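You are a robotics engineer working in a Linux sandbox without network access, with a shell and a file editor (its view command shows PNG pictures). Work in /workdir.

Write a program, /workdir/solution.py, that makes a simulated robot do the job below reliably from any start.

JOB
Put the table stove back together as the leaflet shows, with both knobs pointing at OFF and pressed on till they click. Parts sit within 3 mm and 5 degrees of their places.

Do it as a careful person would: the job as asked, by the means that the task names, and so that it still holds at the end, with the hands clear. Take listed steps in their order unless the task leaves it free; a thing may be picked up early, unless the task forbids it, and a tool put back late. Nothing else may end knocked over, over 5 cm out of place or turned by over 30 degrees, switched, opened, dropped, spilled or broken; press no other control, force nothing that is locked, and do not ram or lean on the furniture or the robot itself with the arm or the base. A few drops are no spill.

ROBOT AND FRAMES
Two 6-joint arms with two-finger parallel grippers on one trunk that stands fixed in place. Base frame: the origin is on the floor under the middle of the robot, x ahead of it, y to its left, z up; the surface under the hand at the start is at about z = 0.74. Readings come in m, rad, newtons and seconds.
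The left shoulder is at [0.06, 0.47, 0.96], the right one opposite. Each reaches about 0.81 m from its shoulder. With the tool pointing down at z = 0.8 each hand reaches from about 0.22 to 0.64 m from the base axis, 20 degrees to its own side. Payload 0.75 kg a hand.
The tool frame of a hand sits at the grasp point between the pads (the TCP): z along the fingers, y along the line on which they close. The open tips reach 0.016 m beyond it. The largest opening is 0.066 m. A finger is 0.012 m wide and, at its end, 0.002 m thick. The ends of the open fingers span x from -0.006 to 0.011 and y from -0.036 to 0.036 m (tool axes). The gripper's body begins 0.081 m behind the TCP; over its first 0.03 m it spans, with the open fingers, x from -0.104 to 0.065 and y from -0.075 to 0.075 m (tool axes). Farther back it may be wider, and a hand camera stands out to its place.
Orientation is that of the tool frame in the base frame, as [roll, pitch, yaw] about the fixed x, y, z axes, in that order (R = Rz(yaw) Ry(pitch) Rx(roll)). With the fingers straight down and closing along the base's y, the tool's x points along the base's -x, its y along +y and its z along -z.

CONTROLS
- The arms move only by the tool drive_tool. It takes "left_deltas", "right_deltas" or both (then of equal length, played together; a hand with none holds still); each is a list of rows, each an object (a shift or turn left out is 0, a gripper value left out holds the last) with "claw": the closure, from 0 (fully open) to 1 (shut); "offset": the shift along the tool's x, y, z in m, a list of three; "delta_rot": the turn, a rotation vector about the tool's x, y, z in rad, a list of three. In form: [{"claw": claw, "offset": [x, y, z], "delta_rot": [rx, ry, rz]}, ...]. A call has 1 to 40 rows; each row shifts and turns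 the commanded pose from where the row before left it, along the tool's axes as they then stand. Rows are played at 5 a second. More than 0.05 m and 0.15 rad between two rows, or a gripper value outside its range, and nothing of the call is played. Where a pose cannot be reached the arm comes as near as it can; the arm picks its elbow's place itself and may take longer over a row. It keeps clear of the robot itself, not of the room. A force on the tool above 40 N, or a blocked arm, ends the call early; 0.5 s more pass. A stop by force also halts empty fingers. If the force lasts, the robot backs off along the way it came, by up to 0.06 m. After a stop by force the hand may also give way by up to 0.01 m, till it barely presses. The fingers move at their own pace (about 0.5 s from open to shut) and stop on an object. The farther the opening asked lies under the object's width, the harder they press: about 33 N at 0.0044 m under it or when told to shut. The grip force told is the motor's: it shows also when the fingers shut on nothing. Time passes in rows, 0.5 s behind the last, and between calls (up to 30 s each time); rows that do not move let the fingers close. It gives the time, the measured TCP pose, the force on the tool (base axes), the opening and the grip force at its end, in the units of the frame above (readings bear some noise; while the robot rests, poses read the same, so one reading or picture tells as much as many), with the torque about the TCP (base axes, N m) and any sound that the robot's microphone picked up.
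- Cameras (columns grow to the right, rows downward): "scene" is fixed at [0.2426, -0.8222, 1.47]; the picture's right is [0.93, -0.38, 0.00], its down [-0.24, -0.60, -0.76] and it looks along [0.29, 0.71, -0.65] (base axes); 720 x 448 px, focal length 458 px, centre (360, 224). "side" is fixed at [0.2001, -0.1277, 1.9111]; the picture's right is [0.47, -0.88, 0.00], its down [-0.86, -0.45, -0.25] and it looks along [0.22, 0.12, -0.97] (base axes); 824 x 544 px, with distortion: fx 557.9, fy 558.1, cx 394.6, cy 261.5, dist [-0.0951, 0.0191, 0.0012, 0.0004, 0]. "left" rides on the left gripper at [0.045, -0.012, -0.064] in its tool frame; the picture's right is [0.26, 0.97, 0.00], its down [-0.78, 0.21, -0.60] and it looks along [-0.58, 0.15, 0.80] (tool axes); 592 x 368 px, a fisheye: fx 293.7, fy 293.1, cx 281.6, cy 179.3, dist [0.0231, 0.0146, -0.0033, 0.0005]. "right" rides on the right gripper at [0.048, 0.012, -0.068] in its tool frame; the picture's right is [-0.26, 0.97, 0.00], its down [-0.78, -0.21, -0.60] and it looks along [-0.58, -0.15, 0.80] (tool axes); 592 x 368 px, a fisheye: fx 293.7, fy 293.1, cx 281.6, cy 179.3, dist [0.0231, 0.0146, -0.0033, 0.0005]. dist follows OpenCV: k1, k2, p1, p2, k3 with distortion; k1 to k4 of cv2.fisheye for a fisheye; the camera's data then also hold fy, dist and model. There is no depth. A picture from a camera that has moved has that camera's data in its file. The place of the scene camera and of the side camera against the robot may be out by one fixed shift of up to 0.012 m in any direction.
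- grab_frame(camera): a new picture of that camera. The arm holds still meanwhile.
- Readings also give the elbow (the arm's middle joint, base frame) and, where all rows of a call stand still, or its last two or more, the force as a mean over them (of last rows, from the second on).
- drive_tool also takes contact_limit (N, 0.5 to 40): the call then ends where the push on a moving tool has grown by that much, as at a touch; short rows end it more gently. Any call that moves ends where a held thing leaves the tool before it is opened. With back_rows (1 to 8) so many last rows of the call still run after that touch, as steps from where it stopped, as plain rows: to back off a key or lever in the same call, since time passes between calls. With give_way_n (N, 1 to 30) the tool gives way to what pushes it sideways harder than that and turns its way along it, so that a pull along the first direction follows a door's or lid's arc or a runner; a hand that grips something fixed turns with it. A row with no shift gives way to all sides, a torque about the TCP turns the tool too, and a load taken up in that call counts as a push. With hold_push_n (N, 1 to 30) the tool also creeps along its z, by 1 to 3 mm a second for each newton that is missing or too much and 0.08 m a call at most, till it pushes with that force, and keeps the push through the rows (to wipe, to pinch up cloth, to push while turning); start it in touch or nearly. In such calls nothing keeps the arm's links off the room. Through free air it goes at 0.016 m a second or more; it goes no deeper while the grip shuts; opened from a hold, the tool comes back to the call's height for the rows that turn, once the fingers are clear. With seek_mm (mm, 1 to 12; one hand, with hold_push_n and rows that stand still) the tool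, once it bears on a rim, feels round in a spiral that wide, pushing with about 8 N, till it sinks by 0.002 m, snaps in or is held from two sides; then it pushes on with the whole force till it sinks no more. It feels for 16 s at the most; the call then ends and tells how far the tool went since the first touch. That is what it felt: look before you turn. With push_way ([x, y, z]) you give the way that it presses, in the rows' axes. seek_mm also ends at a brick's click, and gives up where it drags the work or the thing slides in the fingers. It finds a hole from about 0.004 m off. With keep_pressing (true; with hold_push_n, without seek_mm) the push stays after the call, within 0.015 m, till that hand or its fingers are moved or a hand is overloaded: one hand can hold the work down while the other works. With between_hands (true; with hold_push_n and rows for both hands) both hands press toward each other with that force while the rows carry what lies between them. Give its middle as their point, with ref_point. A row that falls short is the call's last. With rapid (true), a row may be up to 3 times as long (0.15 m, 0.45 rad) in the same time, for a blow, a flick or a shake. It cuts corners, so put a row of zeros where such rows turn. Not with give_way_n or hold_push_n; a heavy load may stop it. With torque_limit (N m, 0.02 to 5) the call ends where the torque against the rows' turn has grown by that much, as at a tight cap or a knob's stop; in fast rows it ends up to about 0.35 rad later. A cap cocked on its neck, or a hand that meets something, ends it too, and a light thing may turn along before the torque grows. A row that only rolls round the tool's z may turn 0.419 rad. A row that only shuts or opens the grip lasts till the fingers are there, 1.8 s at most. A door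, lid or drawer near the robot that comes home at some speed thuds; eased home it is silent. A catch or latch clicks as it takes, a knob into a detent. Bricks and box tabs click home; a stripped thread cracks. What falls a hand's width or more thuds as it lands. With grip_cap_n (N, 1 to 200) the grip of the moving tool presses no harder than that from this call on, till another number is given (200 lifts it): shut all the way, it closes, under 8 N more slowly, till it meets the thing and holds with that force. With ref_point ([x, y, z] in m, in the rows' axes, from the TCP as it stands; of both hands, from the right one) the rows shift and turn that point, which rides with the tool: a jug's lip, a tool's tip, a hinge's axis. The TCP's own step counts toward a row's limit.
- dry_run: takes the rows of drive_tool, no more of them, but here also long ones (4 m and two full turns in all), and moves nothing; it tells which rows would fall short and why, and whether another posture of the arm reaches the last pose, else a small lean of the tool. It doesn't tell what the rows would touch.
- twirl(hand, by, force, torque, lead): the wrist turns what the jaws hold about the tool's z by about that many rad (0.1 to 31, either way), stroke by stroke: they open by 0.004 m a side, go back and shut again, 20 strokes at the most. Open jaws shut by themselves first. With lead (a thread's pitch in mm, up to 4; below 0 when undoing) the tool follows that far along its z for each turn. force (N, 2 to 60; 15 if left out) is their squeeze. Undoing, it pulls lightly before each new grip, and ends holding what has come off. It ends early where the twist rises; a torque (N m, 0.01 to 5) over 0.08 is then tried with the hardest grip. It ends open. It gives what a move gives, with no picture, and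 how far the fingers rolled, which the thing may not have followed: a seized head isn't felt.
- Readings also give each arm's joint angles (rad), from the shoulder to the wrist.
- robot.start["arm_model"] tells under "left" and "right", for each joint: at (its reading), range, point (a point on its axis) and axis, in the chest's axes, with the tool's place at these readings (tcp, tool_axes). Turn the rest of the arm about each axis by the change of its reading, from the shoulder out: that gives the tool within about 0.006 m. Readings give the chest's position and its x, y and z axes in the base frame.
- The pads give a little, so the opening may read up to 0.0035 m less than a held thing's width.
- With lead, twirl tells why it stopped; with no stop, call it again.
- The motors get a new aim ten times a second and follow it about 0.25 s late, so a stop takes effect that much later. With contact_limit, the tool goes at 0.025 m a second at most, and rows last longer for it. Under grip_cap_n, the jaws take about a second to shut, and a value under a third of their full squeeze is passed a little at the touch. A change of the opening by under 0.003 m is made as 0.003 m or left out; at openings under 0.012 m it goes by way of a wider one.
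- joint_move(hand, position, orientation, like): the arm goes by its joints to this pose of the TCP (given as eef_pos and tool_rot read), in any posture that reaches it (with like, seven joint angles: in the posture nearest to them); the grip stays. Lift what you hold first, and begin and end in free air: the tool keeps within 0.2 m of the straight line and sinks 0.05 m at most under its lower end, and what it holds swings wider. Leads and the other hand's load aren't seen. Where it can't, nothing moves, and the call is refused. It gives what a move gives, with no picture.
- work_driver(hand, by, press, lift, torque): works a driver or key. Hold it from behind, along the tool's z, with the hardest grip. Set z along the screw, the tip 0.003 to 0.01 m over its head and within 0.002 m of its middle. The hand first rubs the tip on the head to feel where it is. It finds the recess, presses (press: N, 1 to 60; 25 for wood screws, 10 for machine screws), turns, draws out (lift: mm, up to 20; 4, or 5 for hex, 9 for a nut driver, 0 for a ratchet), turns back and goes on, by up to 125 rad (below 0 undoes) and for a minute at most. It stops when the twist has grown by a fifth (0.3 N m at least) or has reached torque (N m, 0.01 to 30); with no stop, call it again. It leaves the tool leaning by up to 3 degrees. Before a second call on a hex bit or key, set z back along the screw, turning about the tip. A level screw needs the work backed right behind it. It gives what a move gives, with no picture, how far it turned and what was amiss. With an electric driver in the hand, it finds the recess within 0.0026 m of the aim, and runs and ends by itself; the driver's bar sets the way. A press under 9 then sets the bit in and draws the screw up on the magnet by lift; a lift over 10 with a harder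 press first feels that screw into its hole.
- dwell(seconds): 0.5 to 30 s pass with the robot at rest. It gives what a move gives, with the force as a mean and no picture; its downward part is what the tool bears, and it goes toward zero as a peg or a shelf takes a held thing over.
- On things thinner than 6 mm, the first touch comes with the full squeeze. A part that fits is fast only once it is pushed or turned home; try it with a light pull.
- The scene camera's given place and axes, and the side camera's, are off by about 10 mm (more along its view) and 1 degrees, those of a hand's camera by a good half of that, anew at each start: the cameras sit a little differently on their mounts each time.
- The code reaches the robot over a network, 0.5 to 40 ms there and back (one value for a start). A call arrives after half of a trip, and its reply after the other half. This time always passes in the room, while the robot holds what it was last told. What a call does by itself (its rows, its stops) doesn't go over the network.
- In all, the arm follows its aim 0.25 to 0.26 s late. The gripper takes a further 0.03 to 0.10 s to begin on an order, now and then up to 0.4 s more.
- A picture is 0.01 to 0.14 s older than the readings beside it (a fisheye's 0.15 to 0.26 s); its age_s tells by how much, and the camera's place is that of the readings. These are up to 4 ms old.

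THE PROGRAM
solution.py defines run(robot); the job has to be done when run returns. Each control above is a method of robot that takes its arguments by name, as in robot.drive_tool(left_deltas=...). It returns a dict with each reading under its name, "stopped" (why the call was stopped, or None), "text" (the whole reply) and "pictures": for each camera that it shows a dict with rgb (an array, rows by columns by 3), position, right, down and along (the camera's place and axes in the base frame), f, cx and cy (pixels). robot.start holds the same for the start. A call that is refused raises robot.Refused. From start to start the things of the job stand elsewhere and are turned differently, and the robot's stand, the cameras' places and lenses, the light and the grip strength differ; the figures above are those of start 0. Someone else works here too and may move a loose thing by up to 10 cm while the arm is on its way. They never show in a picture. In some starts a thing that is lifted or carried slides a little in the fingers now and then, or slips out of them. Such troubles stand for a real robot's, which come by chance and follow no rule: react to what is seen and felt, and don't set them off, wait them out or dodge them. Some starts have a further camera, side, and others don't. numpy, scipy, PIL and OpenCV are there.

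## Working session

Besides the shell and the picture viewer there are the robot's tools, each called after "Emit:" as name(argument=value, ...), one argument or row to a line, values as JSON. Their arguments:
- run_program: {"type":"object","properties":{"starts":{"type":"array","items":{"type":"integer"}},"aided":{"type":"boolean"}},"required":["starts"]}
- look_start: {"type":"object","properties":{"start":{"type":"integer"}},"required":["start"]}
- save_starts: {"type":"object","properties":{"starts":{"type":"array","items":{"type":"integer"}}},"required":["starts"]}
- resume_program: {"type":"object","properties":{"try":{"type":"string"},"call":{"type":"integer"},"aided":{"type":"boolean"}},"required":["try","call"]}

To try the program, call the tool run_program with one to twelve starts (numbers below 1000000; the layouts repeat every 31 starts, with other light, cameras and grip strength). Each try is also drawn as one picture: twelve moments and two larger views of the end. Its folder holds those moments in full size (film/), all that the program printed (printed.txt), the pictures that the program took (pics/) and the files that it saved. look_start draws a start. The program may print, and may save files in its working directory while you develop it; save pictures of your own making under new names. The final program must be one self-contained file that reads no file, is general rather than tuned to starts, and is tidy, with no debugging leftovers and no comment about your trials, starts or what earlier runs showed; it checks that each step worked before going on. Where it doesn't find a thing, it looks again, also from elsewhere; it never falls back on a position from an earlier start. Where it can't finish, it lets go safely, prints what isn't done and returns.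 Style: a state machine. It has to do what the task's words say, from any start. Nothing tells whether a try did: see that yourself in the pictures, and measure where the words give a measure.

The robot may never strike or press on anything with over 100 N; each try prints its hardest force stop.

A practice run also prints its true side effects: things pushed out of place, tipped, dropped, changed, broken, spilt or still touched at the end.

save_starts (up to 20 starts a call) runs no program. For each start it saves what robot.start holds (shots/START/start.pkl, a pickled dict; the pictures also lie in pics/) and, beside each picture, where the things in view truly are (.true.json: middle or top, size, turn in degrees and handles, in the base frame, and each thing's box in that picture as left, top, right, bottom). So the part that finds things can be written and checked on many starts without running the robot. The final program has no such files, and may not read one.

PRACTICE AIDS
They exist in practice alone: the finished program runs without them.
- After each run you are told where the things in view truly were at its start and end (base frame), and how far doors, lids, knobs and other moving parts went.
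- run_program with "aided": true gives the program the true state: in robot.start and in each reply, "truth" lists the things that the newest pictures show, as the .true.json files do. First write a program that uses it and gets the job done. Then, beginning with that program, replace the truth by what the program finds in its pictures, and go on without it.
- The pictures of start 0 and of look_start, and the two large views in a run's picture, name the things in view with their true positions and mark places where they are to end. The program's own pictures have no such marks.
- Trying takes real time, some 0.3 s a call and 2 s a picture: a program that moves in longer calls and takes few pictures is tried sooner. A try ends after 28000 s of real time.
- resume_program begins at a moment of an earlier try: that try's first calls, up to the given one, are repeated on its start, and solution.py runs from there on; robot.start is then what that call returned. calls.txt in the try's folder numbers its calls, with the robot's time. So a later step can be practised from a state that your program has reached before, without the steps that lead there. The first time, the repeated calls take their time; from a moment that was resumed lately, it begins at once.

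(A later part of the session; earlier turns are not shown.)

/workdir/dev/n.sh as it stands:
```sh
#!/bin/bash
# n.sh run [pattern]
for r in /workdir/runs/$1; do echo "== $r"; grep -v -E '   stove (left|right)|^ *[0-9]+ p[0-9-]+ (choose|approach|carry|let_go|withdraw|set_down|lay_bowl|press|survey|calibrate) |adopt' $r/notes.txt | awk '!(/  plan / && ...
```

Emit:
run_program(
  starts=[10,17,6,7,8,11,14,15],
  aided=true,
)

```text
start 10: the program ran to its end; ended at 317 s after 185 calls; force stops 0; side effects: none; picture: runs/022_start10/film.png
truly, at the start (base frame, m): table stove middle [0.66, -0.1, 0.782], turned -90.0 degrees; drip bowl middle [0.528, 0.289, 0.757], turned -88.0 degrees; pan support middle [0.742, 0.374, 0.766], turned 74.0 degrees; small burner middle [0.43, 0.135, 0.76], turned 89.0 degrees; small burner cap middle [0.431, 0.02, 0.755], turned 116.0 degrees; drip bowl middle [0.478, -0.535, 0.757], turned -6.0 degrees; pan support middle [0.698, -0.465, 0.767], turned -45.0 degrees; large burner middle [0.453, -0.301, 0.768], turned -45.0 degrees; large burner cap middle [0.519, -0.402, 0.755], turned -9.0 degrees; stove knob middle [0.465, -0.069, 0.762], turned -125.0 degrees; stove knob middle [0.465, -0.131, 0.762], turned -55.0 degrees; narrow white board middle [0.465, -0.1, 0.744], turned -90.0 degrees
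truly, at the end (base frame, m): table stove middle [0.651, -0.093, 0.782], turned -88.0 degrees; drip bowl middle [0.674, 0.029, 0.8], turned -174.0 degrees; pan support middle [0.742, 0.374, 0.766], turned 74.0 degrees; small burner middle [0.43, 0.135, 0.76], turned 89.0 degrees; small burner cap middle [0.431, 0.02, 0.755], turned 116.0 degrees; drip bowl middle [0.478, -0.535, 0.757], turned -6.0 degrees; pan support middle [0.698, -0.465, 0.767], turned -45.0 degrees; large burner middle [0.453, -0.301, 0.768], turned -45.0 degrees; large burner cap middle [0.519, -0.402, 0.755], turned -9.0 degrees; stove knob middle [0.465, -0.069, 0.762], turned -125.0 degrees; stove knob middle [0.465, -0.131, 0.762], turned -55.0 degrees; white cake box right front ear middle [0.511, 0.549, 0.741], turned to -0.0 degrees (shut 90.0, open 0.0); white cake box inner wall middle [0.458, 0.66, 0.741], turned to -0.0 degrees (shut 90.0, open 0.0); white cake box wall top middle [0.485, 0.66, 0.741], turned to -0.0 degrees (shut 90.0, open 0.0); white cake box front wall middle [0.513, 0.66, 0.741], turned to -0.0 degrees (shut 90.0, open 0.0); long grey board middle [0.61, -0.465, 0.744], turned -90.0 degrees
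truly, parts that move: white cake box right side turns from 90 (shut) to 0 (open) degrees: -0 at the start, -0 to -0 on the way, -0 at the end; white cake box right front ear turns from 90 (shut) to 0 (open) degrees: -0 at the start, -0 to -0 on the way, -0 at the end; white cake box inner wall turns from 90 (shut) to 0 (open) degrees: -0 at the start, -0 to -0 on the way, -0 at the end; white cake box wall top turns from 90 (shut) to 0 (open) degrees: -0 at the start, -0 to -0 on the way, -0 at the end; white cake box front wall turns from 90 (shut) to 0 (open) degrees: -0 at the start, -0 to -0 on the way, -0 at the end; white cake box right back ear turns from 90 (shut) to 0 (open) degrees: 0 at the start, 0 to 0 on the way, 0 at the end; white cake box right lid wing turns from 90 (shut) to 0 (open) degrees: 0 at the start, 0 to 0 on the way, 0 at the end
not done: the left drip bowl is not in its place
not done: the right drip bowl is not in its place
not done: the left small burner is not in its place
not done: the right large burner is not in its place
not done: the left small cap is not in its place
not done: the right large cap is not in its place
not done: the left pan support is not in its place
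not done: the right pan support is not in its place
not done: the left knob is not in its place
not done: the right knob is not in its place
tries [8, 0, 0, 0, 0, 0, 0, 0, 0, 0] cpu 79

start 17: the program ran to its end; ended at 852 s after 569 calls; force stops 0; side effects: none; picture: runs/022_start17/film.png
truly, at the start (base frame, m): table stove middle [0.556, -0.048, 0.782], turned -91.0 degrees; drip bowl middle [0.389, 0.34, 0.757], turned -74.0 degrees; pan support middle [0.647, 0.364, 0.767], turned -69.0 degrees; small burner middle [0.311, 0.17, 0.764], turned 24.0 degrees; small burner cap middle [0.373, 0.055, 0.755], turned 99.0 degrees; drip bowl middle [0.41, -0.415, 0.757], turned -90.0 degrees; pan support middle [0.598, -0.415, 0.767], turned -45.0 degrees; large burner middle [0.333, -0.22, 0.768], turned -14.0 degrees; large burner cap middle [0.365, -0.14, 0.755], turned -90.0 degrees; stove knob middle [0.365, -0.019, 0.762], turned -125.0 degrees; stove knob middle [0.365, -0.081, 0.762], turned -55.0 degrees; narrow white board middle [0.365, -0.05, 0.744], turned -90.0 degrees; long white board middle [0.532, 0.345, 0.744], turned -86.0 degrees; long grey board middle [0.51, -0.415, 0.744], turned -90.0 degrees
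truly, at the end (base frame, m): table stove middle [0.556, -0.048, 0.782], turned -91.0 degrees; drip bowl middle [0.584, 0.074, 0.8], turned 32.0 degrees; pan support middle [0.584, 0.074, 0.827], turned -136.0 degrees; small burner middle [0.585, 0.074, 0.805], turned 143.0 degrees; small burner cap middle [0.585, 0.074, 0.826], turned 77.0 degrees; drip bowl middle [0.579, -0.17, 0.8], turned -116.0 degrees; pan support middle [0.58, -0.169, 0.827], turned -46.0 degrees; large burner middle [0.58, -0.171, 0.805], turned -56.0 degrees; large burner cap middle [0.58, -0.171, 0.826], turned -98.0 degrees; stove knob middle [0.461, -0.013, 0.824], turned -91.0 degrees; stove knob middle [0.46, -0.079, 0.824], turned -92.0 degrees; white cake box right front ear middle [0.411, 0.599, 0.741], turned to -0.0 degrees (shut 90.0, open 0.0); long grey board middle [0.51, -0.415, 0.744], turned -90.0 degrees; white cake box inner wall middle [0.358, 0.71, 0.741], turned to -0.0 degrees (shut 90.0, open 0.0); white cake box wall top middle [0.385, 0.71, 0.741], turned to -0.0 degrees (shut 90.0, open 0.0); white cake box right side middle [0.518, 0.599, 0.741], turned to -0.0 degrees (shut 90.0, open 0.0)
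truly, parts that move: white cake box right side turns from 90 (shut) to 0 (open) degrees: -0 at the start, -0 to -0 on the way, -0 at the end; white cake box right back ear turns from 90 (shut) to 0 (open) degrees: 0 at the start, 0 to 0 on the way, 0 at the end; white cake box right front ear turns from 90 (shut) to 0 (open) degrees: -0 at the start, -0 to -0 on the way, -0 at the end; white cake box inner wall turns from 90 (shut) to 0 (open) degrees: -0 at the start, -0 to -0 on the way, -0 at the end; white cake box wall top turns from 90 (shut) to 0 (open) degrees: -0 at the start, -0 to -0 on the way, -0 at the end; white cake box right lid wing turns from 90 (shut) to 0 (open) degrees: 0 at the start, 0 to 0 on the way, 0 at the end
right knob: the fingers met something
tries [1, 1, 1, 1, 1, 2, 1, 1, 1, 3] cpu 90

start 6: the program ran to its end; ended at 759 s after 497 calls; force stops 0; side effects: none; picture: runs/022_start6/film.png
truly, at the start (base frame, m): table stove middle [0.51, 0.015, 0.782], turned -90.0 degrees; drip bowl middle [0.388, 0.378, 0.757], turned -91.0 degrees; pan support middle [0.659, 0.412, 0.765], turned 87.0 degrees; small burner middle [0.312, 0.241, 0.76], turned -41.0 degrees; small burner cap middle [0.305, 0.087, 0.755], turned -88.0 degrees; drip bowl middle [0.385, -0.374, 0.757], turned -87.0 degrees; pan support middle [0.572, -0.363, 0.767], turned -42.0 degrees; large burner middle [0.315, -0.173, 0.768], turned -88.0 degrees; large burner cap middle [0.312, -0.093, 0.755], turned -88.0 degrees; stove knob middle [0.307, 0.028, 0.762], turned -123.0 degrees; stove knob middle [0.31, -0.034, 0.762], turned -53.0 degrees; narrow white board middle [0.309, -0.003, 0.744], turned -88.0 degrees; long grey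 board middle [0.485, -0.368, 0.744], turned -87.0 degrees; long white board middle [0.488, 0.377, 0.744], turned -91.0 degrees
truly, at the end (base frame, m): table stove middle [0.51, 0.015, 0.782], turned -90.0 degrees; drip bowl middle [0.539, 0.139, 0.8], turned 118.0 degrees; pan support middle [0.536, 0.137, 0.827], turned 44.0 degrees; small burner middle [0.537, 0.138, 0.805], turned -136.0 degrees; small burner cap middle [0.536, 0.138, 0.826], turned -38.0 degrees; drip bowl middle [0.534, -0.105, 0.8], turned -145.0 degrees; pan support middle [0.535, -0.106, 0.827], turned -45.0 degrees; large burner middle [0.535, -0.107, 0.805], turned -127.0 degrees; large burner cap middle [0.534, -0.107, 0.826], turned -108.0 degrees; stove knob middle [0.414, 0.049, 0.824], turned -90.0 degrees; stove knob middle [0.414, -0.017, 0.824], turned -91.0 degrees; white cake box right front ear middle [0.361, 0.65, 0.741], turned to -0.0 degrees (shut 90.0, open 0.0); long white board middle [0.488, 0.377, 0.744], turned -91.0 degrees; long grey board middle [0.485, -0.368, 0.744], turned -87.0 degrees; white cake box right side middle [0.468, 0.65, 0.741], turned to -0.0 degrees (shut 90.0, open 0.0); folded orange t-shirt middle [0.605, -0.574, 0.771], turned -89.0 degrees
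truly, parts that move: white cake box right side turns from 90 (shut) to 0 (open) degrees: -0 at the start, -0 to -0 on the way, -0 at the end; white cake box right back ear turns from 90 (shut) to 0 (open) degrees: 0 at the start, 0 to 0 on the way, 0 at the end; white cake box right front ear turns from 90 (shut) to 0 (open) degrees: -0 at the start, -0 to -0 on the way, -0 at the end; white cake box inner wall turns from 90 (shut) to 0 (open) degrees: -0 at the start, -0 to -0 on the way, -0 at the end; white cake box right lid wing turns from 90 (shut) to 0 (open) degrees: 0 at the start, 0 to 0 on the way, 0 at the end
tries [1, 1, 1, 1, 1, 1, 1, 1, 1, 1] cpu 82

start 7: the program ran to its end; ended at 827 s after 563 calls; force stops 0; side effects: none; picture: runs/022_start7/film.png
truly, at the start (base frame, m): table stove middle [0.56, 0.0, 0.782], turned -90.0 degrees; drip bowl middle [0.373, 0.369, 0.757], turned -53.0 degrees; pan support middle [0.653, 0.408, 0.766], turned -68.0 degrees; small burner middle [0.333, 0.182, 0.768], turned 83.0 degrees; small burner cap middle [0.341, 0.094, 0.755], turned -177.0 degrees; drip bowl middle [0.372, -0.435, 0.757], turned 6.0 degrees; pan support middle [0.598, -0.365, 0.767], turned -45.0 degrees; large burner middle [0.34, -0.206, 0.768], turned -3.0 degrees; large burner cap middle [0.418, -0.301, 0.755], turned -105.0 degrees; stove knob middle [0.365, 0.031, 0.762], turned -125.0 degrees; stove knob middle [0.365, -0.031, 0.762], turned -55.0 degrees; narrow white board middle [0.365, 0.0, 0.744], turned -90.0 degrees; long grey board middle [0.51, -0.365, 0.744], turned -90.0 degrees; long white board middle [0.501, 0.373, 0.744], turned -87.0 degrees
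truly, at the end (base frame, m): table stove middle [0.56, 0.0, 0.782], turned -90.0 degrees; drip bowl middle [0.586, 0.121, 0.8], turned 43.0 degrees; pan support middle [0.585, 0.123, 0.827], turned -136.0 degrees; small burner middle [0.586, 0.122, 0.805], turned 47.0 degrees; small burner cap middle [0.586, 0.122, 0.826], turned 172.0 degrees; drip bowl middle [0.588, -0.122, 0.8], turned 159.0 degrees; pan support middle [0.585, -0.121, 0.827], turned -45.0 degrees; large burner middle [0.586, -0.122, 0.805], turned 36.0 degrees; large burner cap middle [0.585, -0.122, 0.826], turned -46.0 degrees; stove knob middle [0.464, 0.033, 0.824], turned -90.0 degrees; stove knob middle [0.464, -0.033, 0.824], turned -89.0 degrees; white cake box right front ear middle [0.411, 0.649, 0.741], turned to -0.0 degrees (shut 90.0, open 0.0); long grey board middle [0.51, -0.365, 0.744], turned -90.0 degrees; long white board middle [0.501, 0.373, 0.744], turned -87.0 degrees; white cake box right side middle [0.518, 0.649, 0.741], turned to -0.0 degrees (shut 90.0, open 0.0); white cake box inner wall middle [0.358, 0.76, 0.741], turned to -0.0 degrees (shut 90.0, open 0.0)
truly, parts that move: white cake box right side turns from 90 (shut) to 0 (open) degrees: -0 at the start, -0 to -0 on the way, -0 at the end; white cake box right back ear turns from 90 (shut) to 0 (open) degrees: 0 at the start, 0 to 0 on the way, 0 at the end; white cake box right front ear turns from 90 (shut) to 0 (open) degrees: -0 at the start, -0 to -0 on the way, -0 at the end; white cake box inner wall turns from 90 (shut) to 0 (open) degrees: -0 at the start, -0 to -0 on the way, -0 at the end; white cake box right lid wing turns from 90 (shut) to 0 (open) degrees: 0 at the start, 0 to 0 on the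 way, 0 at the end
left knob: no clear way
tries [1, 1, 1, 1, 1, 1, 2, 1, 2, 1] cpu 90

start 8: the program ran to its end; ended at 782 s after 526 calls; force stops 0; side effects: none; picture: runs/022_start8/film.png
truly, at the start (base frame, m): table stove middle [0.56, 0.0, 0.782], turned -90.0 degrees; drip bowl middle [0.372, 0.465, 0.757], turned -108.0 degrees; pan support middle [0.601, 0.399, 0.767], turned -46.0 degrees; small burner middle [0.333, 0.178, 0.768], turned -11.0 degrees; small burner cap middle [0.373, 0.098, 0.755], turned -73.0 degrees; drip bowl middle [0.362, -0.377, 0.757], turned -105.0 degrees; pan support middle [0.598, -0.365, 0.767], turned -45.0 degrees; large burner middle [0.378, -0.24, 0.765], turned 4.0 degrees; large burner cap middle [0.365, -0.09, 0.755], turned -90.0 degrees; stove knob middle [0.365, 0.031, 0.762], turned -125.0 degrees; stove knob middle [0.365, -0.031, 0.762], turned -55.0 degrees; narrow white board middle [0.365, 0.0, 0.744], turned -90.0 degrees; long grey board middle [0.51, -0.365, 0.744], turned -90.0 degrees; long white board middle [0.513, 0.401, 0.744], turned -91.0 degrees
truly, at the end (base frame, m): table stove middle [0.56, 0.0, 0.782], turned -90.0 degrees; drip bowl middle [0.587, 0.123, 0.8], turned 167.0 degrees; pan support middle [0.585, 0.122, 0.827], turned -44.0 degrees; small burner middle [0.586, 0.122, 0.805], turned 49.0 degrees; small burner cap middle [0.586, 0.122, 0.826], turned -64.0 degrees; drip bowl middle [0.588, -0.122, 0.8], turned 37.0 degrees; pan support middle [0.584, -0.122, 0.827], turned 44.0 degrees; large burner middle [0.586, -0.122, 0.805], turned 119.0 degrees; large burner cap middle [0.585, -0.123, 0.826], turned -101.0 degrees; stove knob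 middle [0.464, 0.033, 0.824], turned -90.0 degrees; stove knob middle [0.464, -0.033, 0.824], turned -89.0 degrees; white cake box right front ear middle [0.411, 0.649, 0.741], turned to -0.0 degrees (shut 90.0, open 0.0); long white board middle [0.513, 0.4, 0.744], turned -91.0 degrees; long grey board middle [0.51, -0.365, 0.744], turned -90.0 degrees; white cake box right side middle [0.518, 0.649, 0.741], turned to -0.0 degrees (shut 90.0, open 0.0); white cake box inner wall middle [0.358, 0.76, 0.741], turned to -0.0 degrees (shut 90.0, open 0.0)
truly, parts that move: white cake box right side turns from 90 (shut) to 0 (open) degrees: -0 at the start, -0 to -0 on the way, -0 at the end; white cake box right back ear turns from 90 (shut) to 0 (open) degrees: 0 at the start, 0 to 0 on the way, 0 at the end; white cake box right front ear turns from 90 (shut) to 0 (open) degrees: -0 at the start, -0 to -0 on the way, -0 at the end; white cake box inner wall turns from 90 (shut) to 0 (open) degrees: -0 at the start, -0 to -0 on the way, -0 at the end; white cake box wall top turns from 90 (shut) to 0 (open) degrees: -0 at the start, -0 to -0 on the way, -0 at the end; white cake box right lid wing turns from 90 (shut) to 0 (open) degrees: 0 at the start, 0 to 0 on the way, 0 at the end
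tries [1, 1, 1, 1, 1, 1, 1, 1, 1, 1] cpu 88

start 11: the program ran to its end; ended at 961 s after 663 calls; force stops 0; side effects: none; picture: runs/022_start11/film.png
truly, at the start (base frame, m): table stove middle [0.56, 0.0, 0.782], turned -90.0 degrees; drip bowl middle [0.394, 0.447, 0.757], turned -103.0 degrees; pan support middle [0.626, 0.474, 0.767], turned -108.0 degrees; small burner middle [0.342, 0.253, 0.76], turned -131.0 degrees; small burner cap middle [0.366, 0.097, 0.755], turned -91.0 degrees; drip bowl middle [0.359, -0.413, 0.757], turned -108.0 degrees; pan support middle [0.598, -0.365, 0.767], turned -45.0 degrees; large burner middle [0.354, -0.195, 0.768], turned 50.0 degrees; large burner cap middle [0.364, -0.083, 0.755], turned -91.0 degrees; stove knob middle [0.366, 0.038, 0.762], turned -126.0 degrees; stove knob middle [0.365, -0.024, 0.762], turned -56.0 degrees; narrow white board middle [0.365, 0.007, 0.744], turned -91.0 degrees; long grey board middle [0.51, -0.365, 0.744], turned -90.0 degrees; long white board middle [0.526, 0.403, 0.744], turned -93.0 degrees
truly, at the end (base frame, m): table stove middle [0.56, 0.0, 0.782], turned -90.0 degrees; drip bowl middle [0.588, 0.123, 0.8], turned 144.0 degrees; pan support middle [0.585, 0.123, 0.827], turned -135.0 degrees; small burner middle [0.587, 0.122, 0.805], turned 43.0 degrees; small burner cap middle [0.587, 0.122, 0.826], turned -46.0 degrees; drip bowl middle [0.585, -0.12, 0.8], turned 155.0 degrees; pan support middle [0.586, -0.122, 0.827], turned -45.0 degrees; large burner middle [0.586, -0.122, 0.805], turned -2.0 degrees; large burner cap middle [0.585, -0.122, 0.826], turned -101.0 degrees; stove knob middle [0.464, 0.033, 0.824], turned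 -91.0 degrees; stove knob middle [0.464, -0.033, 0.824], turned -90.0 degrees; white cake box right front ear middle [0.411, 0.65, 0.741], turned to -0.0 degrees (shut 90.0, open 0.0); long grey board middle [0.51, -0.365, 0.744], turned -90.0 degrees; long white board middle [0.526, 0.403, 0.744], turned -93.0 degrees; white cake box right side middle [0.518, 0.65, 0.741], turned to -0.0 degrees (shut 90.0, open 0.0); white cake box inner wall middle [0.358, 0.76, 0.741], turned to -0.0 degrees (shut 90.0, open 0.0)
truly, parts that move: white cake box right side turns from 90 (shut) to 0 (open) degrees: -0 at the start, -0 to -0 on the way, -0 at the end; white cake box right back ear turns from 90 (shut) to 0 (open) degrees: 0 at the start, 0 to 0 on the way, 0 at the end; white cake box right front ear turns from 90 (shut) to 0 (open) degrees: -0 at the start, -0 to -0 on the way, -0 at the end; white cake box inner wall turns from 90 (shut) to 0 (open) degrees: -0 at the start, -0 to -0 on the way, -0 at the end; white cake box right lid wing turns from 90 (shut) to 0 (open) degrees: 0 at the start, 0 to 0 on the way, 0 at the end
left small cap: stopped in row 6 (left hand): the held thing left the tool; the commanded pose is now the measured one
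left knob: no clear way
left knob: no clear way
tries [1, 1, 2, 1, 2, 1, 1, 1, 3, 1] cpu 98

start 14: the program ran to its end; ended at 822 s after 547 calls; force stops 0; side effects: none; picture: runs/022_start14/film.png
truly, at the start (base frame, m): table stove middle [0.56, 0.0, 0.782], turned -90.0 degrees; drip bowl middle [0.407, 0.466, 0.757], turned -77.0 degrees; pan support middle [0.687, 0.432, 0.765], turned -146.0 degrees; small burner middle [0.32, 0.227, 0.76], turned -83.0 degrees; small burner cap middle [0.333, 0.138, 0.755], turned -143.0 degrees; drip bowl middle [0.41, -0.365, 0.757], turned -90.0 degrees; pan support middle [0.598, -0.365, 0.767], turned -45.0 degrees; large burner middle [0.352, -0.246, 0.766], turned -161.0 degrees; large burner cap middle [0.365, -0.09, 0.755], turned -90.0 degrees; stove knob middle [0.365, 0.031, 0.762], turned -125.0 degrees; stove knob middle [0.365, -0.031, 0.762], turned -55.0 degrees; narrow white board middle [0.365, 0.0, 0.744], turned -90.0 degrees; long white board middle [0.536, 0.383, 0.744], turned -88.0 degrees; long grey board middle [0.51, -0.365, 0.744], turned -90.0 degrees
truly, at the end (base frame, m): table stove middle [0.56, 0.0, 0.782], turned -90.0 degrees; drip bowl middle [0.586, 0.12, 0.8], turned 23.0 degrees; pan support middle [0.586, 0.122, 0.827], turned 135.0 degrees; small burner middle [0.586, 0.122, 0.805], turned 46.0 degrees; small burner cap middle [0.586, 0.122, 0.826], turned -173.0 degrees; drip bowl middle [0.585, -0.121, 0.8], turned -145.0 degrees; pan support middle [0.586, -0.122, 0.827], turned -45.0 degrees; large burner middle [0.585, -0.122, 0.805], turned -5.0 degrees; large burner cap middle [0.585, -0.123, 0.826], turned -100.0 degrees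; stove knob middle [0.464, 0.033, 0.824], turned -90.0 degrees; stove knob middle [0.464, -0.033, 0.824], turned -89.0 degrees; white cake box right front ear middle [0.411, 0.649, 0.741], turned to -0.0 degrees (shut 90.0, open 0.0); long grey board middle [0.51, -0.365, 0.744], turned -90.0 degrees; long white board middle [0.536, 0.383, 0.744], turned -88.0 degrees; white cake box right side middle [0.518, 0.649, 0.741], turned to -0.0 degrees (shut 90.0, open 0.0); white cake box inner wall middle [0.358, 0.76, 0.741], turned to -0.0 degrees (shut 90.0, open 0.0)
truly, parts that move: white cake box right side turns from 90 (shut) to 0 (open) degrees: -0 at the start, -0 to -0 on the way, -0 at the end; white cake box right back ear turns from 90 (shut) to 0 (open) degrees: 0 at the start, 0 to 0 on the way, 0 at the end; white cake box right front ear turns from 90 (shut) to 0 (open) degrees: -0 at the start, -0 to -0 on the way, -0 at the end; white cake box inner wall turns from 90 (shut) to 0 (open) degrees: -0 at the start, -0 to -0 on the way, -0 at the end; white cake box right lid wing turns from 90 (shut) to 0 (open) degrees: 0 at the start, 0 to 0 on the way, 0 at the end
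left pan support: stopped in row 5 (left hand): the held thing left the tool; the commanded pose is now the measured one
tries [1, 1, 1, 1, 1, 1, 2, 1, 1, 2] cpu 91

start 15: the program ran to its end; ended at 774 s after 521 calls; force stops 0; side effects: none; picture: runs/022_start15/film.png
truly, at the start (base frame, m): table stove middle [0.61, 0.05, 0.782], turned -90.0 degrees; drip bowl middle [0.463, 0.431, 0.757], turned -81.0 degrees; pan support middle [0.648, 0.462, 0.767], turned -36.0 degrees; small burner middle [0.355, 0.292, 0.76], turned -160.0 degrees; small burner cap middle [0.414, 0.135, 0.755], turned -89.0 degrees; drip bowl middle [0.46, -0.315, 0.757], turned -90.0 degrees; pan support middle [0.648, -0.315, 0.767], turned -45.0 degrees; large burner middle [0.406, -0.141, 0.768], turned 119.0 degrees; large burner cap middle [0.417, -0.045, 0.755], turned -89.0 degrees; stove knob middle [0.415, 0.076, 0.762], turned -124.0 degrees; stove knob middle [0.416, 0.014, 0.762], turned -54.0 degrees; narrow white board middle [0.415, 0.045, 0.744], turned -89.0 degrees; long grey board middle [0.56, -0.315, 0.744], turned -90.0 degrees
truly, at the end (base frame, m): table stove middle [0.61, 0.05, 0.782], turned -90.0 degrees; drip bowl middle [0.638, 0.173, 0.8], turned -125.0 degrees; pan support middle [0.636, 0.172, 0.827], turned -45.0 degrees; small burner middle [0.636, 0.172, 0.805], turned 136.0 degrees; small burner cap middle [0.636, 0.173, 0.826], turned -79.0 degrees; drip bowl middle [0.635, -0.072, 0.8], turned -146.0 degrees; pan support middle [0.636, -0.072, 0.827], turned -45.0 degrees; large burner middle [0.636, -0.072, 0.805], turned -162.0 degrees; large burner cap middle [0.636, -0.072, 0.826], turned -79.0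 degrees; stove knob middle [0.514, 0.083, 0.824], turned -90.0 degrees; stove knob middle [0.514, 0.017, 0.824], turned -90.0 degrees; long white board middle [0.561, 0.448, 0.744], turned -81.0 degrees; white cake box right front ear middle [0.461, 0.7, 0.741], turned to -0.0 degrees (shut 90.0, open 0.0); long grey board middle [0.56, -0.315, 0.744], turned -90.0 degrees
truly, parts that move: white cake box right side turns from 90 (shut) to 0 (open) degrees: -0 at the start, -0 to -0 on the way, -0 at the end; white cake box right back ear turns from 90 (shut) to 0 (open) degrees: 0 at the start, 0 to 0 on the way, 0 at the end; white cake box right front ear turns from 90 (shut) to 0 (open) degrees: -0 at the start, -0 to -0 on the way, -0 at the end; white cake box inner wall turns from 90 (shut) to 0 (open) degrees: -0 at the start, -0 to -0 on the way, -0 at the end; white cake box wall top turns from 90 (shut) to 0 (open) degrees: -0 at the start, -0 to -0 on the way, -0 at the end; white cake box right lid wing turns from 90 (shut) to 0 (open) degrees: 0 at the start, 0 to 0 on the way, 0 at the end
tries [1, 1, 1, 1, 1, 1, 1, 1, 1, 1] cpu 92
```

```bash
cd /workdir; dev/n.sh 022_start10 | head -24 | cut -c1-200; dev/n.sh 022_start17 | grep -A40 'take right large cap' | grep -v -E 'load|stove q' | head -14| cut -c1-200;  dev/n.sh 022_start17 | tail -32 | cut -c1-200
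```

```text
== /workdir/runs/022_start10
p21 plan left cost 0.81 lean 25>40 final True
p22 pre left drip bowl s0.75 q0.87/81 at [-133.5 390.3 -50.2] tilt 1 moved [2. 1.9 -1.4]
p22 plan left cost 0.82 lean 26>40 final True
p22 take left drip bowl
p22 closed 11.6 28 [0.9 -0.3 -0.5]
p23 load w 5.2 q0.59/44 [3.2 -3.2 2.6 3.6 3.4] TRUE [5.5 -2.5 -1.8] tilt 27 yaw 0 z -34
p24 load w 5.2 q0.64/49 [1.3 -0.1 -2.7 -20.3 13.4] TRUE [-0.1 -2.3 -1.7] tilt 14 yaw -84 z -3
p24 stove q0.87/34 [1.7 0.3 1.4]
p24 end miss [1.8 -1.7 1.7] w 6.3 far [0.7 -0.7 0.]
p25 stove q0.49/72 [-0.6 1. -0.8]
p25 after q0.90/113 [-10.2 7.9 1.4] tilt 0.9 yaw -130.0 TRUE [2. -1.3 -0.7] tilt 0 yaw -86 z -17
p25 NO PLAN
p25 find left drip bowl
p27 NO PLAN
p27 find left drip bowl
p29 NO PLAN
p29 find left drip bowl
p31 NO PLAN
p31 find left drip bowl
p33 NO PLAN
p33 find left drip bowl
p35 NO PLAN
p35 find left drip bowl
p45 take right large cap
p45 closed 57.0 28 [-0.3 -0. 0.3]
p47 down [-0.6 0.2 0.3] (-0.0,-0.4,4.2)F2 (0.6,-0.5,1.0)F2
p47 rest [0.6 -0.5 1.]
p48 after q0.94/49 [0.5 -0.6 0.] tilt 0.5 yaw 10.0 TRUE [0.9 -0.2 -0.] tilt 0 yaw -7 z 11
p48 plan left cost 0.23 lean 15>15 final True
p49 pre left pan support s0.81 q0.90/113 at [81.8 414.1 -39.5] tilt 0 moved [0.8 -0. 1.]
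p49 plan left cost 0.24 lean 15>15 final True
p49 take left pan support
p49 closed 4.7 28 [-0.3 -0.8 -0.5]
p51 down [0.3 0.5 -0.3] (-0.2,0.4,6.7)F-4 (0.4,0.1,6.2)F1 (0.2,-0.4,1.3)F0
p51 rest [0.2 -0.4 1.3]
p52 after q0.80/121 [0.2 -0.5 1.] tilt 0.3 yaw -45.2 TRUE [0.7 -0.9 -0.] tilt 0 yaw -45 z 0
p52 plan right cost 0.04 lean 0>0 final True
p61 closed 8.1 28 [-1.9 -1.6 -3.]
p62 load w 7.7 q0.90/26 [4.5 -0.2 -1.5 -3.8 -115.8] TRUE [0.7 0.6 3.3] tilt 2 yaw 35 z -37
p63 load w 7.7 q0.72/21 [0. -0.3 0. -15.7 9.5] TRUE [0.6 0.5 3.4] tilt 6 yaw 0 z 33
p63 stove q0.88/15 [0.9 -0.3 0.3]
p63 down [-0.3 -0.4 -0.1] (-1.1,0.6,12.4)F0 (-0.7,0.6,11.0)F3 (0.4,-0.8,5.8)F1 (0.4,-0.1,2.1)F4
p63 press [-5.9 -7. 33.4] 31 False
p64 stove q0.90/35 [1. -0.2 0.1]
p64 after q0.88/56 [-0.5 -0.4 -0.4] tilt 1.4 yaw -0.2 TRUE [0.4 0.4 1.] tilt 0 yaw 0 z 3
p64 plan right cost 0.09 lean 0>0 final True
p65 pre right knob s0.61 q0.78/50 at [-92.6 -36.1 6.3] tilt 4 moved [4.4 -3. -9.3]
p65 plan right cost 0.12 lean 0>0 final True
p65 take right knob
p65 TROUBLE the fingers met something
p65 recover right knob
p65 find right knob
p67 plan right cost 0.09 lean 0>0 final True
p68 pre right knob s0.61 q0.78/50 at [-95.2 -33.4 15.2] tilt 2 moved [0.9 -0.2 -2.3]
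p68 plan right cost 0.10 lean 0>0 final True
p68 take right knob
p68 closed 8.1 28 [-0.6 0.5 -2.6]
p68 !! right None snap
p68 press [-2.8 -1.3 26.9] 15 True
p69 stove q0.92/35 [1. -0.2 0.3]
p69 after q0.80/51 [-0.3 -0.2 -1.2] tilt 1.5 yaw -1.1 TRUE [1.4 0.4 -0.] tilt 0 yaw -1 z 1
p69 inspect None
p71 inspect left small cap s0.66 q0.85/44 at [25.4 123.3 18.5] tilt 1 moved [-1.2 0.7 0.9]
p71 inspect left pan support s0.80 q0.85/241 at [24.9 122.2 20.5] tilt 0 moved [-0.6 0.3 0.5]
p71 inspect left knob s0.66 q0.73/94 at [-96.5 32.8 15.6] tilt 1 moved [0.6 -0.3 -0.7]
p73 inspect right large cap s0.51 q0.65/34 at [25.4 -123.6 19.2] tilt 3 moved [-0.4 -0.6 1.2]
p73 inspect right pan support s0.79 q0.84/234 at [25.3 -122. 20.4] tilt 0 moved [0. -0.7 -0.6]
p73 inspect right knob s0.70 q0.86/55 at [-96.5 -33.2 16.5] tilt 2 moved [0.3 -0.1 1.7]
p73 finish None
```

```bash
cd /workdir; dev/n.sh 022_start7 | grep -B6 -A8 TROUBLE | cut -c1-200;  dev/n.sh 022_start7 | grep -E 'pan support|after' | sed -n 7,16p | cut -c1-200; dev/n.sh 022_start11 | grep -B3 -A6 'no clear' | cut -c1-200;  dev/n.sh 022_start14 | tail -22 | cut -c1-200
```

```text
p54 plan left cost 0.24 lean 15>15 final True
p55 pre left knob s0.67 q0.83/53 at [-195.8 30.8 -44.] tilt 2 moved [0.4 0.2 1.]
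p55 plan left cost 0.25 lean 15>15 final True
p55 take left knob
p55 closed 7.9 33 [0.1 -0.3 0.3]
p56 load w 7.7 q0.73/24 [4.7 -0.6 1.1 12.8 -295.] TRUE [3. -1.7 -1.9] tilt 1 yaw -35 z -19
p56 TROUBLE no clear way
p56 recover left knob
p56 put_back left knob
p56 let_down left knob
p56 recover left knob
p56 find left knob
p58 plan left cost 0.24 lean 15>15 final True
p59 pre left knob s0.68 q0.84/54 at [-187.7 21.4 -44.2] tilt 2 moved [0.1 0.2 0.5]
p59 plan left cost 0.25 lean 15>15 final True
p46 pre left pan support s0.73 q0.83/96 at [90.5 408.4 -40.8] tilt 5 moved [-0.1 0.1 1.1]
p46 take left pan support
p50 after q0.79/125 [-0.4 0.6 0.9] tilt 0.2 yaw -46.0 TRUE [-0.2 0.6 -0.] tilt 0 yaw -46 z 0
p51 pre right pan support s0.74 q0.83/95 at [37. -366. -39.1] tilt 0 moved [-0.2 -0.3 0.4]
p51 take right pan support
p54 after q0.79/117 [-0.6 0.2 1.2] tilt 0.2 yaw 45.1 TRUE [-0.2 1.4 -0.] tilt 0 yaw 45 z 0
p62 after q0.86/55 [-0.5 0.1 0.6] tilt 0.8 yaw -0.3 TRUE [0.8 -0.1 -0.] tilt 0 yaw 0 z 1
p66 after q0.88/56 [-0.1 -0.1 -0.4] tilt 0.5 yaw 0.3 TRUE [0.8 0.1 -0.] tilt 0 yaw 1 z 1
p68 inspect left pan support s0.80 q0.84/251 at [24.2 123.1 20.6] tilt 0 moved [-0.7 0.1 0.7]
p70 inspect right pan support s0.81 q0.86/246 at [24.3 -122.1 20.1] tilt 0 moved [-0.3 0.2 -0.1]
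p61 take left knob
p61 closed 8.0 33 [0.4 0.8 -0.7]
p62 load w 7.7 q0.62/26 [4.6 0.3 1.7 16.3 -298.3] TRUE [3.7 -2. -2.4] tilt 0 yaw -34 z -19
p62 TROUBLE no clear way
p62 recover left knob
p62 put_back left knob
p62 let_down left knob
p62 recover left knob
p62 find left knob
p66 plan left cost 0.25 lean 15>15 final True
--
p67 take left knob
p67 closed 8.0 33 [0.8 0.7 -0.3]
p68 load w 7.7 q0.55/24 [5.9 -0.2 -1.8 -10.8 -292.3] TRUE [2.6 -1.3 1.2] tilt 0 yaw -34 z -20
p68 TROUBLE no clear way
p68 recover left knob
p68 put_back left knob
p68 let_down left knob
p68 recover left knob
p68 find left knob
p70 plan left cost 0.26 lean 15>15 final True
p61 find right knob
p63 plan right cost 0.32 lean 15>15 final True
p64 pre right knob s0.61 q0.77/49 at [-197.7 33. -45.1] tilt 1 moved [-0.8 -0.9 1.1]
p64 plan right cost 0.36 lean 15>15 final True
p64 take right knob
p64 closed 7.8 32 [0.2 -0.8 -0.6]
p65 load w 7.8 q0.96/47 [2.7 -0.1 -1. 10. 37.] TRUE [-0.3 -0.5 0.9] tilt 1 yaw 31 z -20
p66 load w 7.8 q0.90/44 [0.1 -0.4 -0.7 -0.7 -2.8] TRUE [0. -0.4 1.2] tilt 2 yaw 1 z 36
p66 stove q0.79/19 [0.5 0.1 0.2]
p66 down [-0.7 0.4 -0.2] (0.9,-0.8,13.1)F3 (0.2,0.2,8.7)F4 (-0.2,-0.2,5.8)F1 (0.5,0.4,2.9)F4 (0.5,-0.1,1.0)F3
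p66 !! right None snap
p66 press [-3.3 -1.9 21.] 17 True
p67 stove q0.92/34 [0.5 0.1 0.1]
p67 after q0.77/49 [-0.4 0. 0.1] tilt 1.0 yaw 0.5 TRUE [0.8 0.1 -0.] tilt 0 yaw 1 z 1
p67 inspect None
p69 inspect left small cap s0.74 q0.88/73 at [24.2 122.6 19.3] tilt 1 moved [-2.3 0.9 2.7]
p69 inspect left pan support s0.76 q0.81/221 at [24.7 122. 20.3] tilt 0 moved [-0.2 -0.5 0.1]
p69 inspect left knob s0.60 q0.69/67 at [-96.7 33. 15.6] tilt 2 moved [0.9 -0.2 -1.2]
p71 inspect right large cap s0.52 q0.67/35 at [27.7 -122.4 16.4] tilt 4 moved [1.9 0.5 0.2]
p71 inspect right pan support s0.75 q0.79/223 at [24.9 -122.2 20.1] tilt 0 moved [-0.8 0.2 0.2]
p71 inspect right knob s0.64 q0.72/90 at [-96.8 -33. 15.9] tilt 1 moved [0.2 0.2 -0.2]
p71 finish None
```

```bash
cd /workdir/dev; ls; wc -l p*.py hooks.py; cat mk.sh; cat n.sh
```

```text
base0.py
bundle.py
cam0.py
dbg.py
ex1.py
ex2.py
ex3.py
ex4.py
ex5.py
ex6.py
ex7.py
ex8.py
ex9.py
hooks.py
k0.py
kin0.py
mk.sh
mounts.pkl
mounts2.pkl
n.sh
p1_geom.py
p2_shape.py
p3_view.py
p4_old.py
p4_things.py
p5_arm.py
p6_old.py
p6_room.py
p7_find.py
p8_job.py
sheet.py
show.py
stovefit.pkl
t1.py
t2.py
t3.py
t_det.py
t_fing.py
t_fing2.py
t_kin.py
t_kin2.py
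t_lib.py
t_plan.py
t_shapes.py
t_stove.py
t_sur.py
v0.py
x0.py
  107 p1_geom.py
  118 p2_shape.py
  212 p3_view.py
   64 p4_old.py
  199 p4_things.py
  184 p5_arm.py
   81 p6_old.py
  145 p6_room.py
  122 p7_find.py
  424 p8_job.py
   54 hooks.py
 1710 total
#!/bin/bash
# mk.sh dev | final [extra files]
cd /workdir/dev; M="p1_geom.py p2_shape.py p3_view.py p4_things.py p5_arm.py p6_room.py p7_find.py p8_job.py"
if [ "$1" = final ]; then cat p0_head.py $M | grep -v '#dbg$' > ../solution.py; else shift; cat $M hooks.py "$@" > ../solution.py; fi
python -m py_compile ../solution.py
#!/bin/bash
# n.sh run [pattern]
for r in /workdir/runs/$1; do echo "== $r"; grep -v -E '   stove (left|right)|^ *[0-9]+ p[0-9-]+ (choose|approach|carry|let_go|withdraw|set_down|lay_bowl|press|survey|calibrate) |adopt' $r/notes.txt | awk '!(/  plan / && prev==$4$5$6){print} /  plan /{prev=$4$5$6}' | sed -E 's/^ *[0-9]+ //; s/ +/ /g; s/\[ /[/g; s/ \]/]/g' | grep -E "${2:-.}"; done
```

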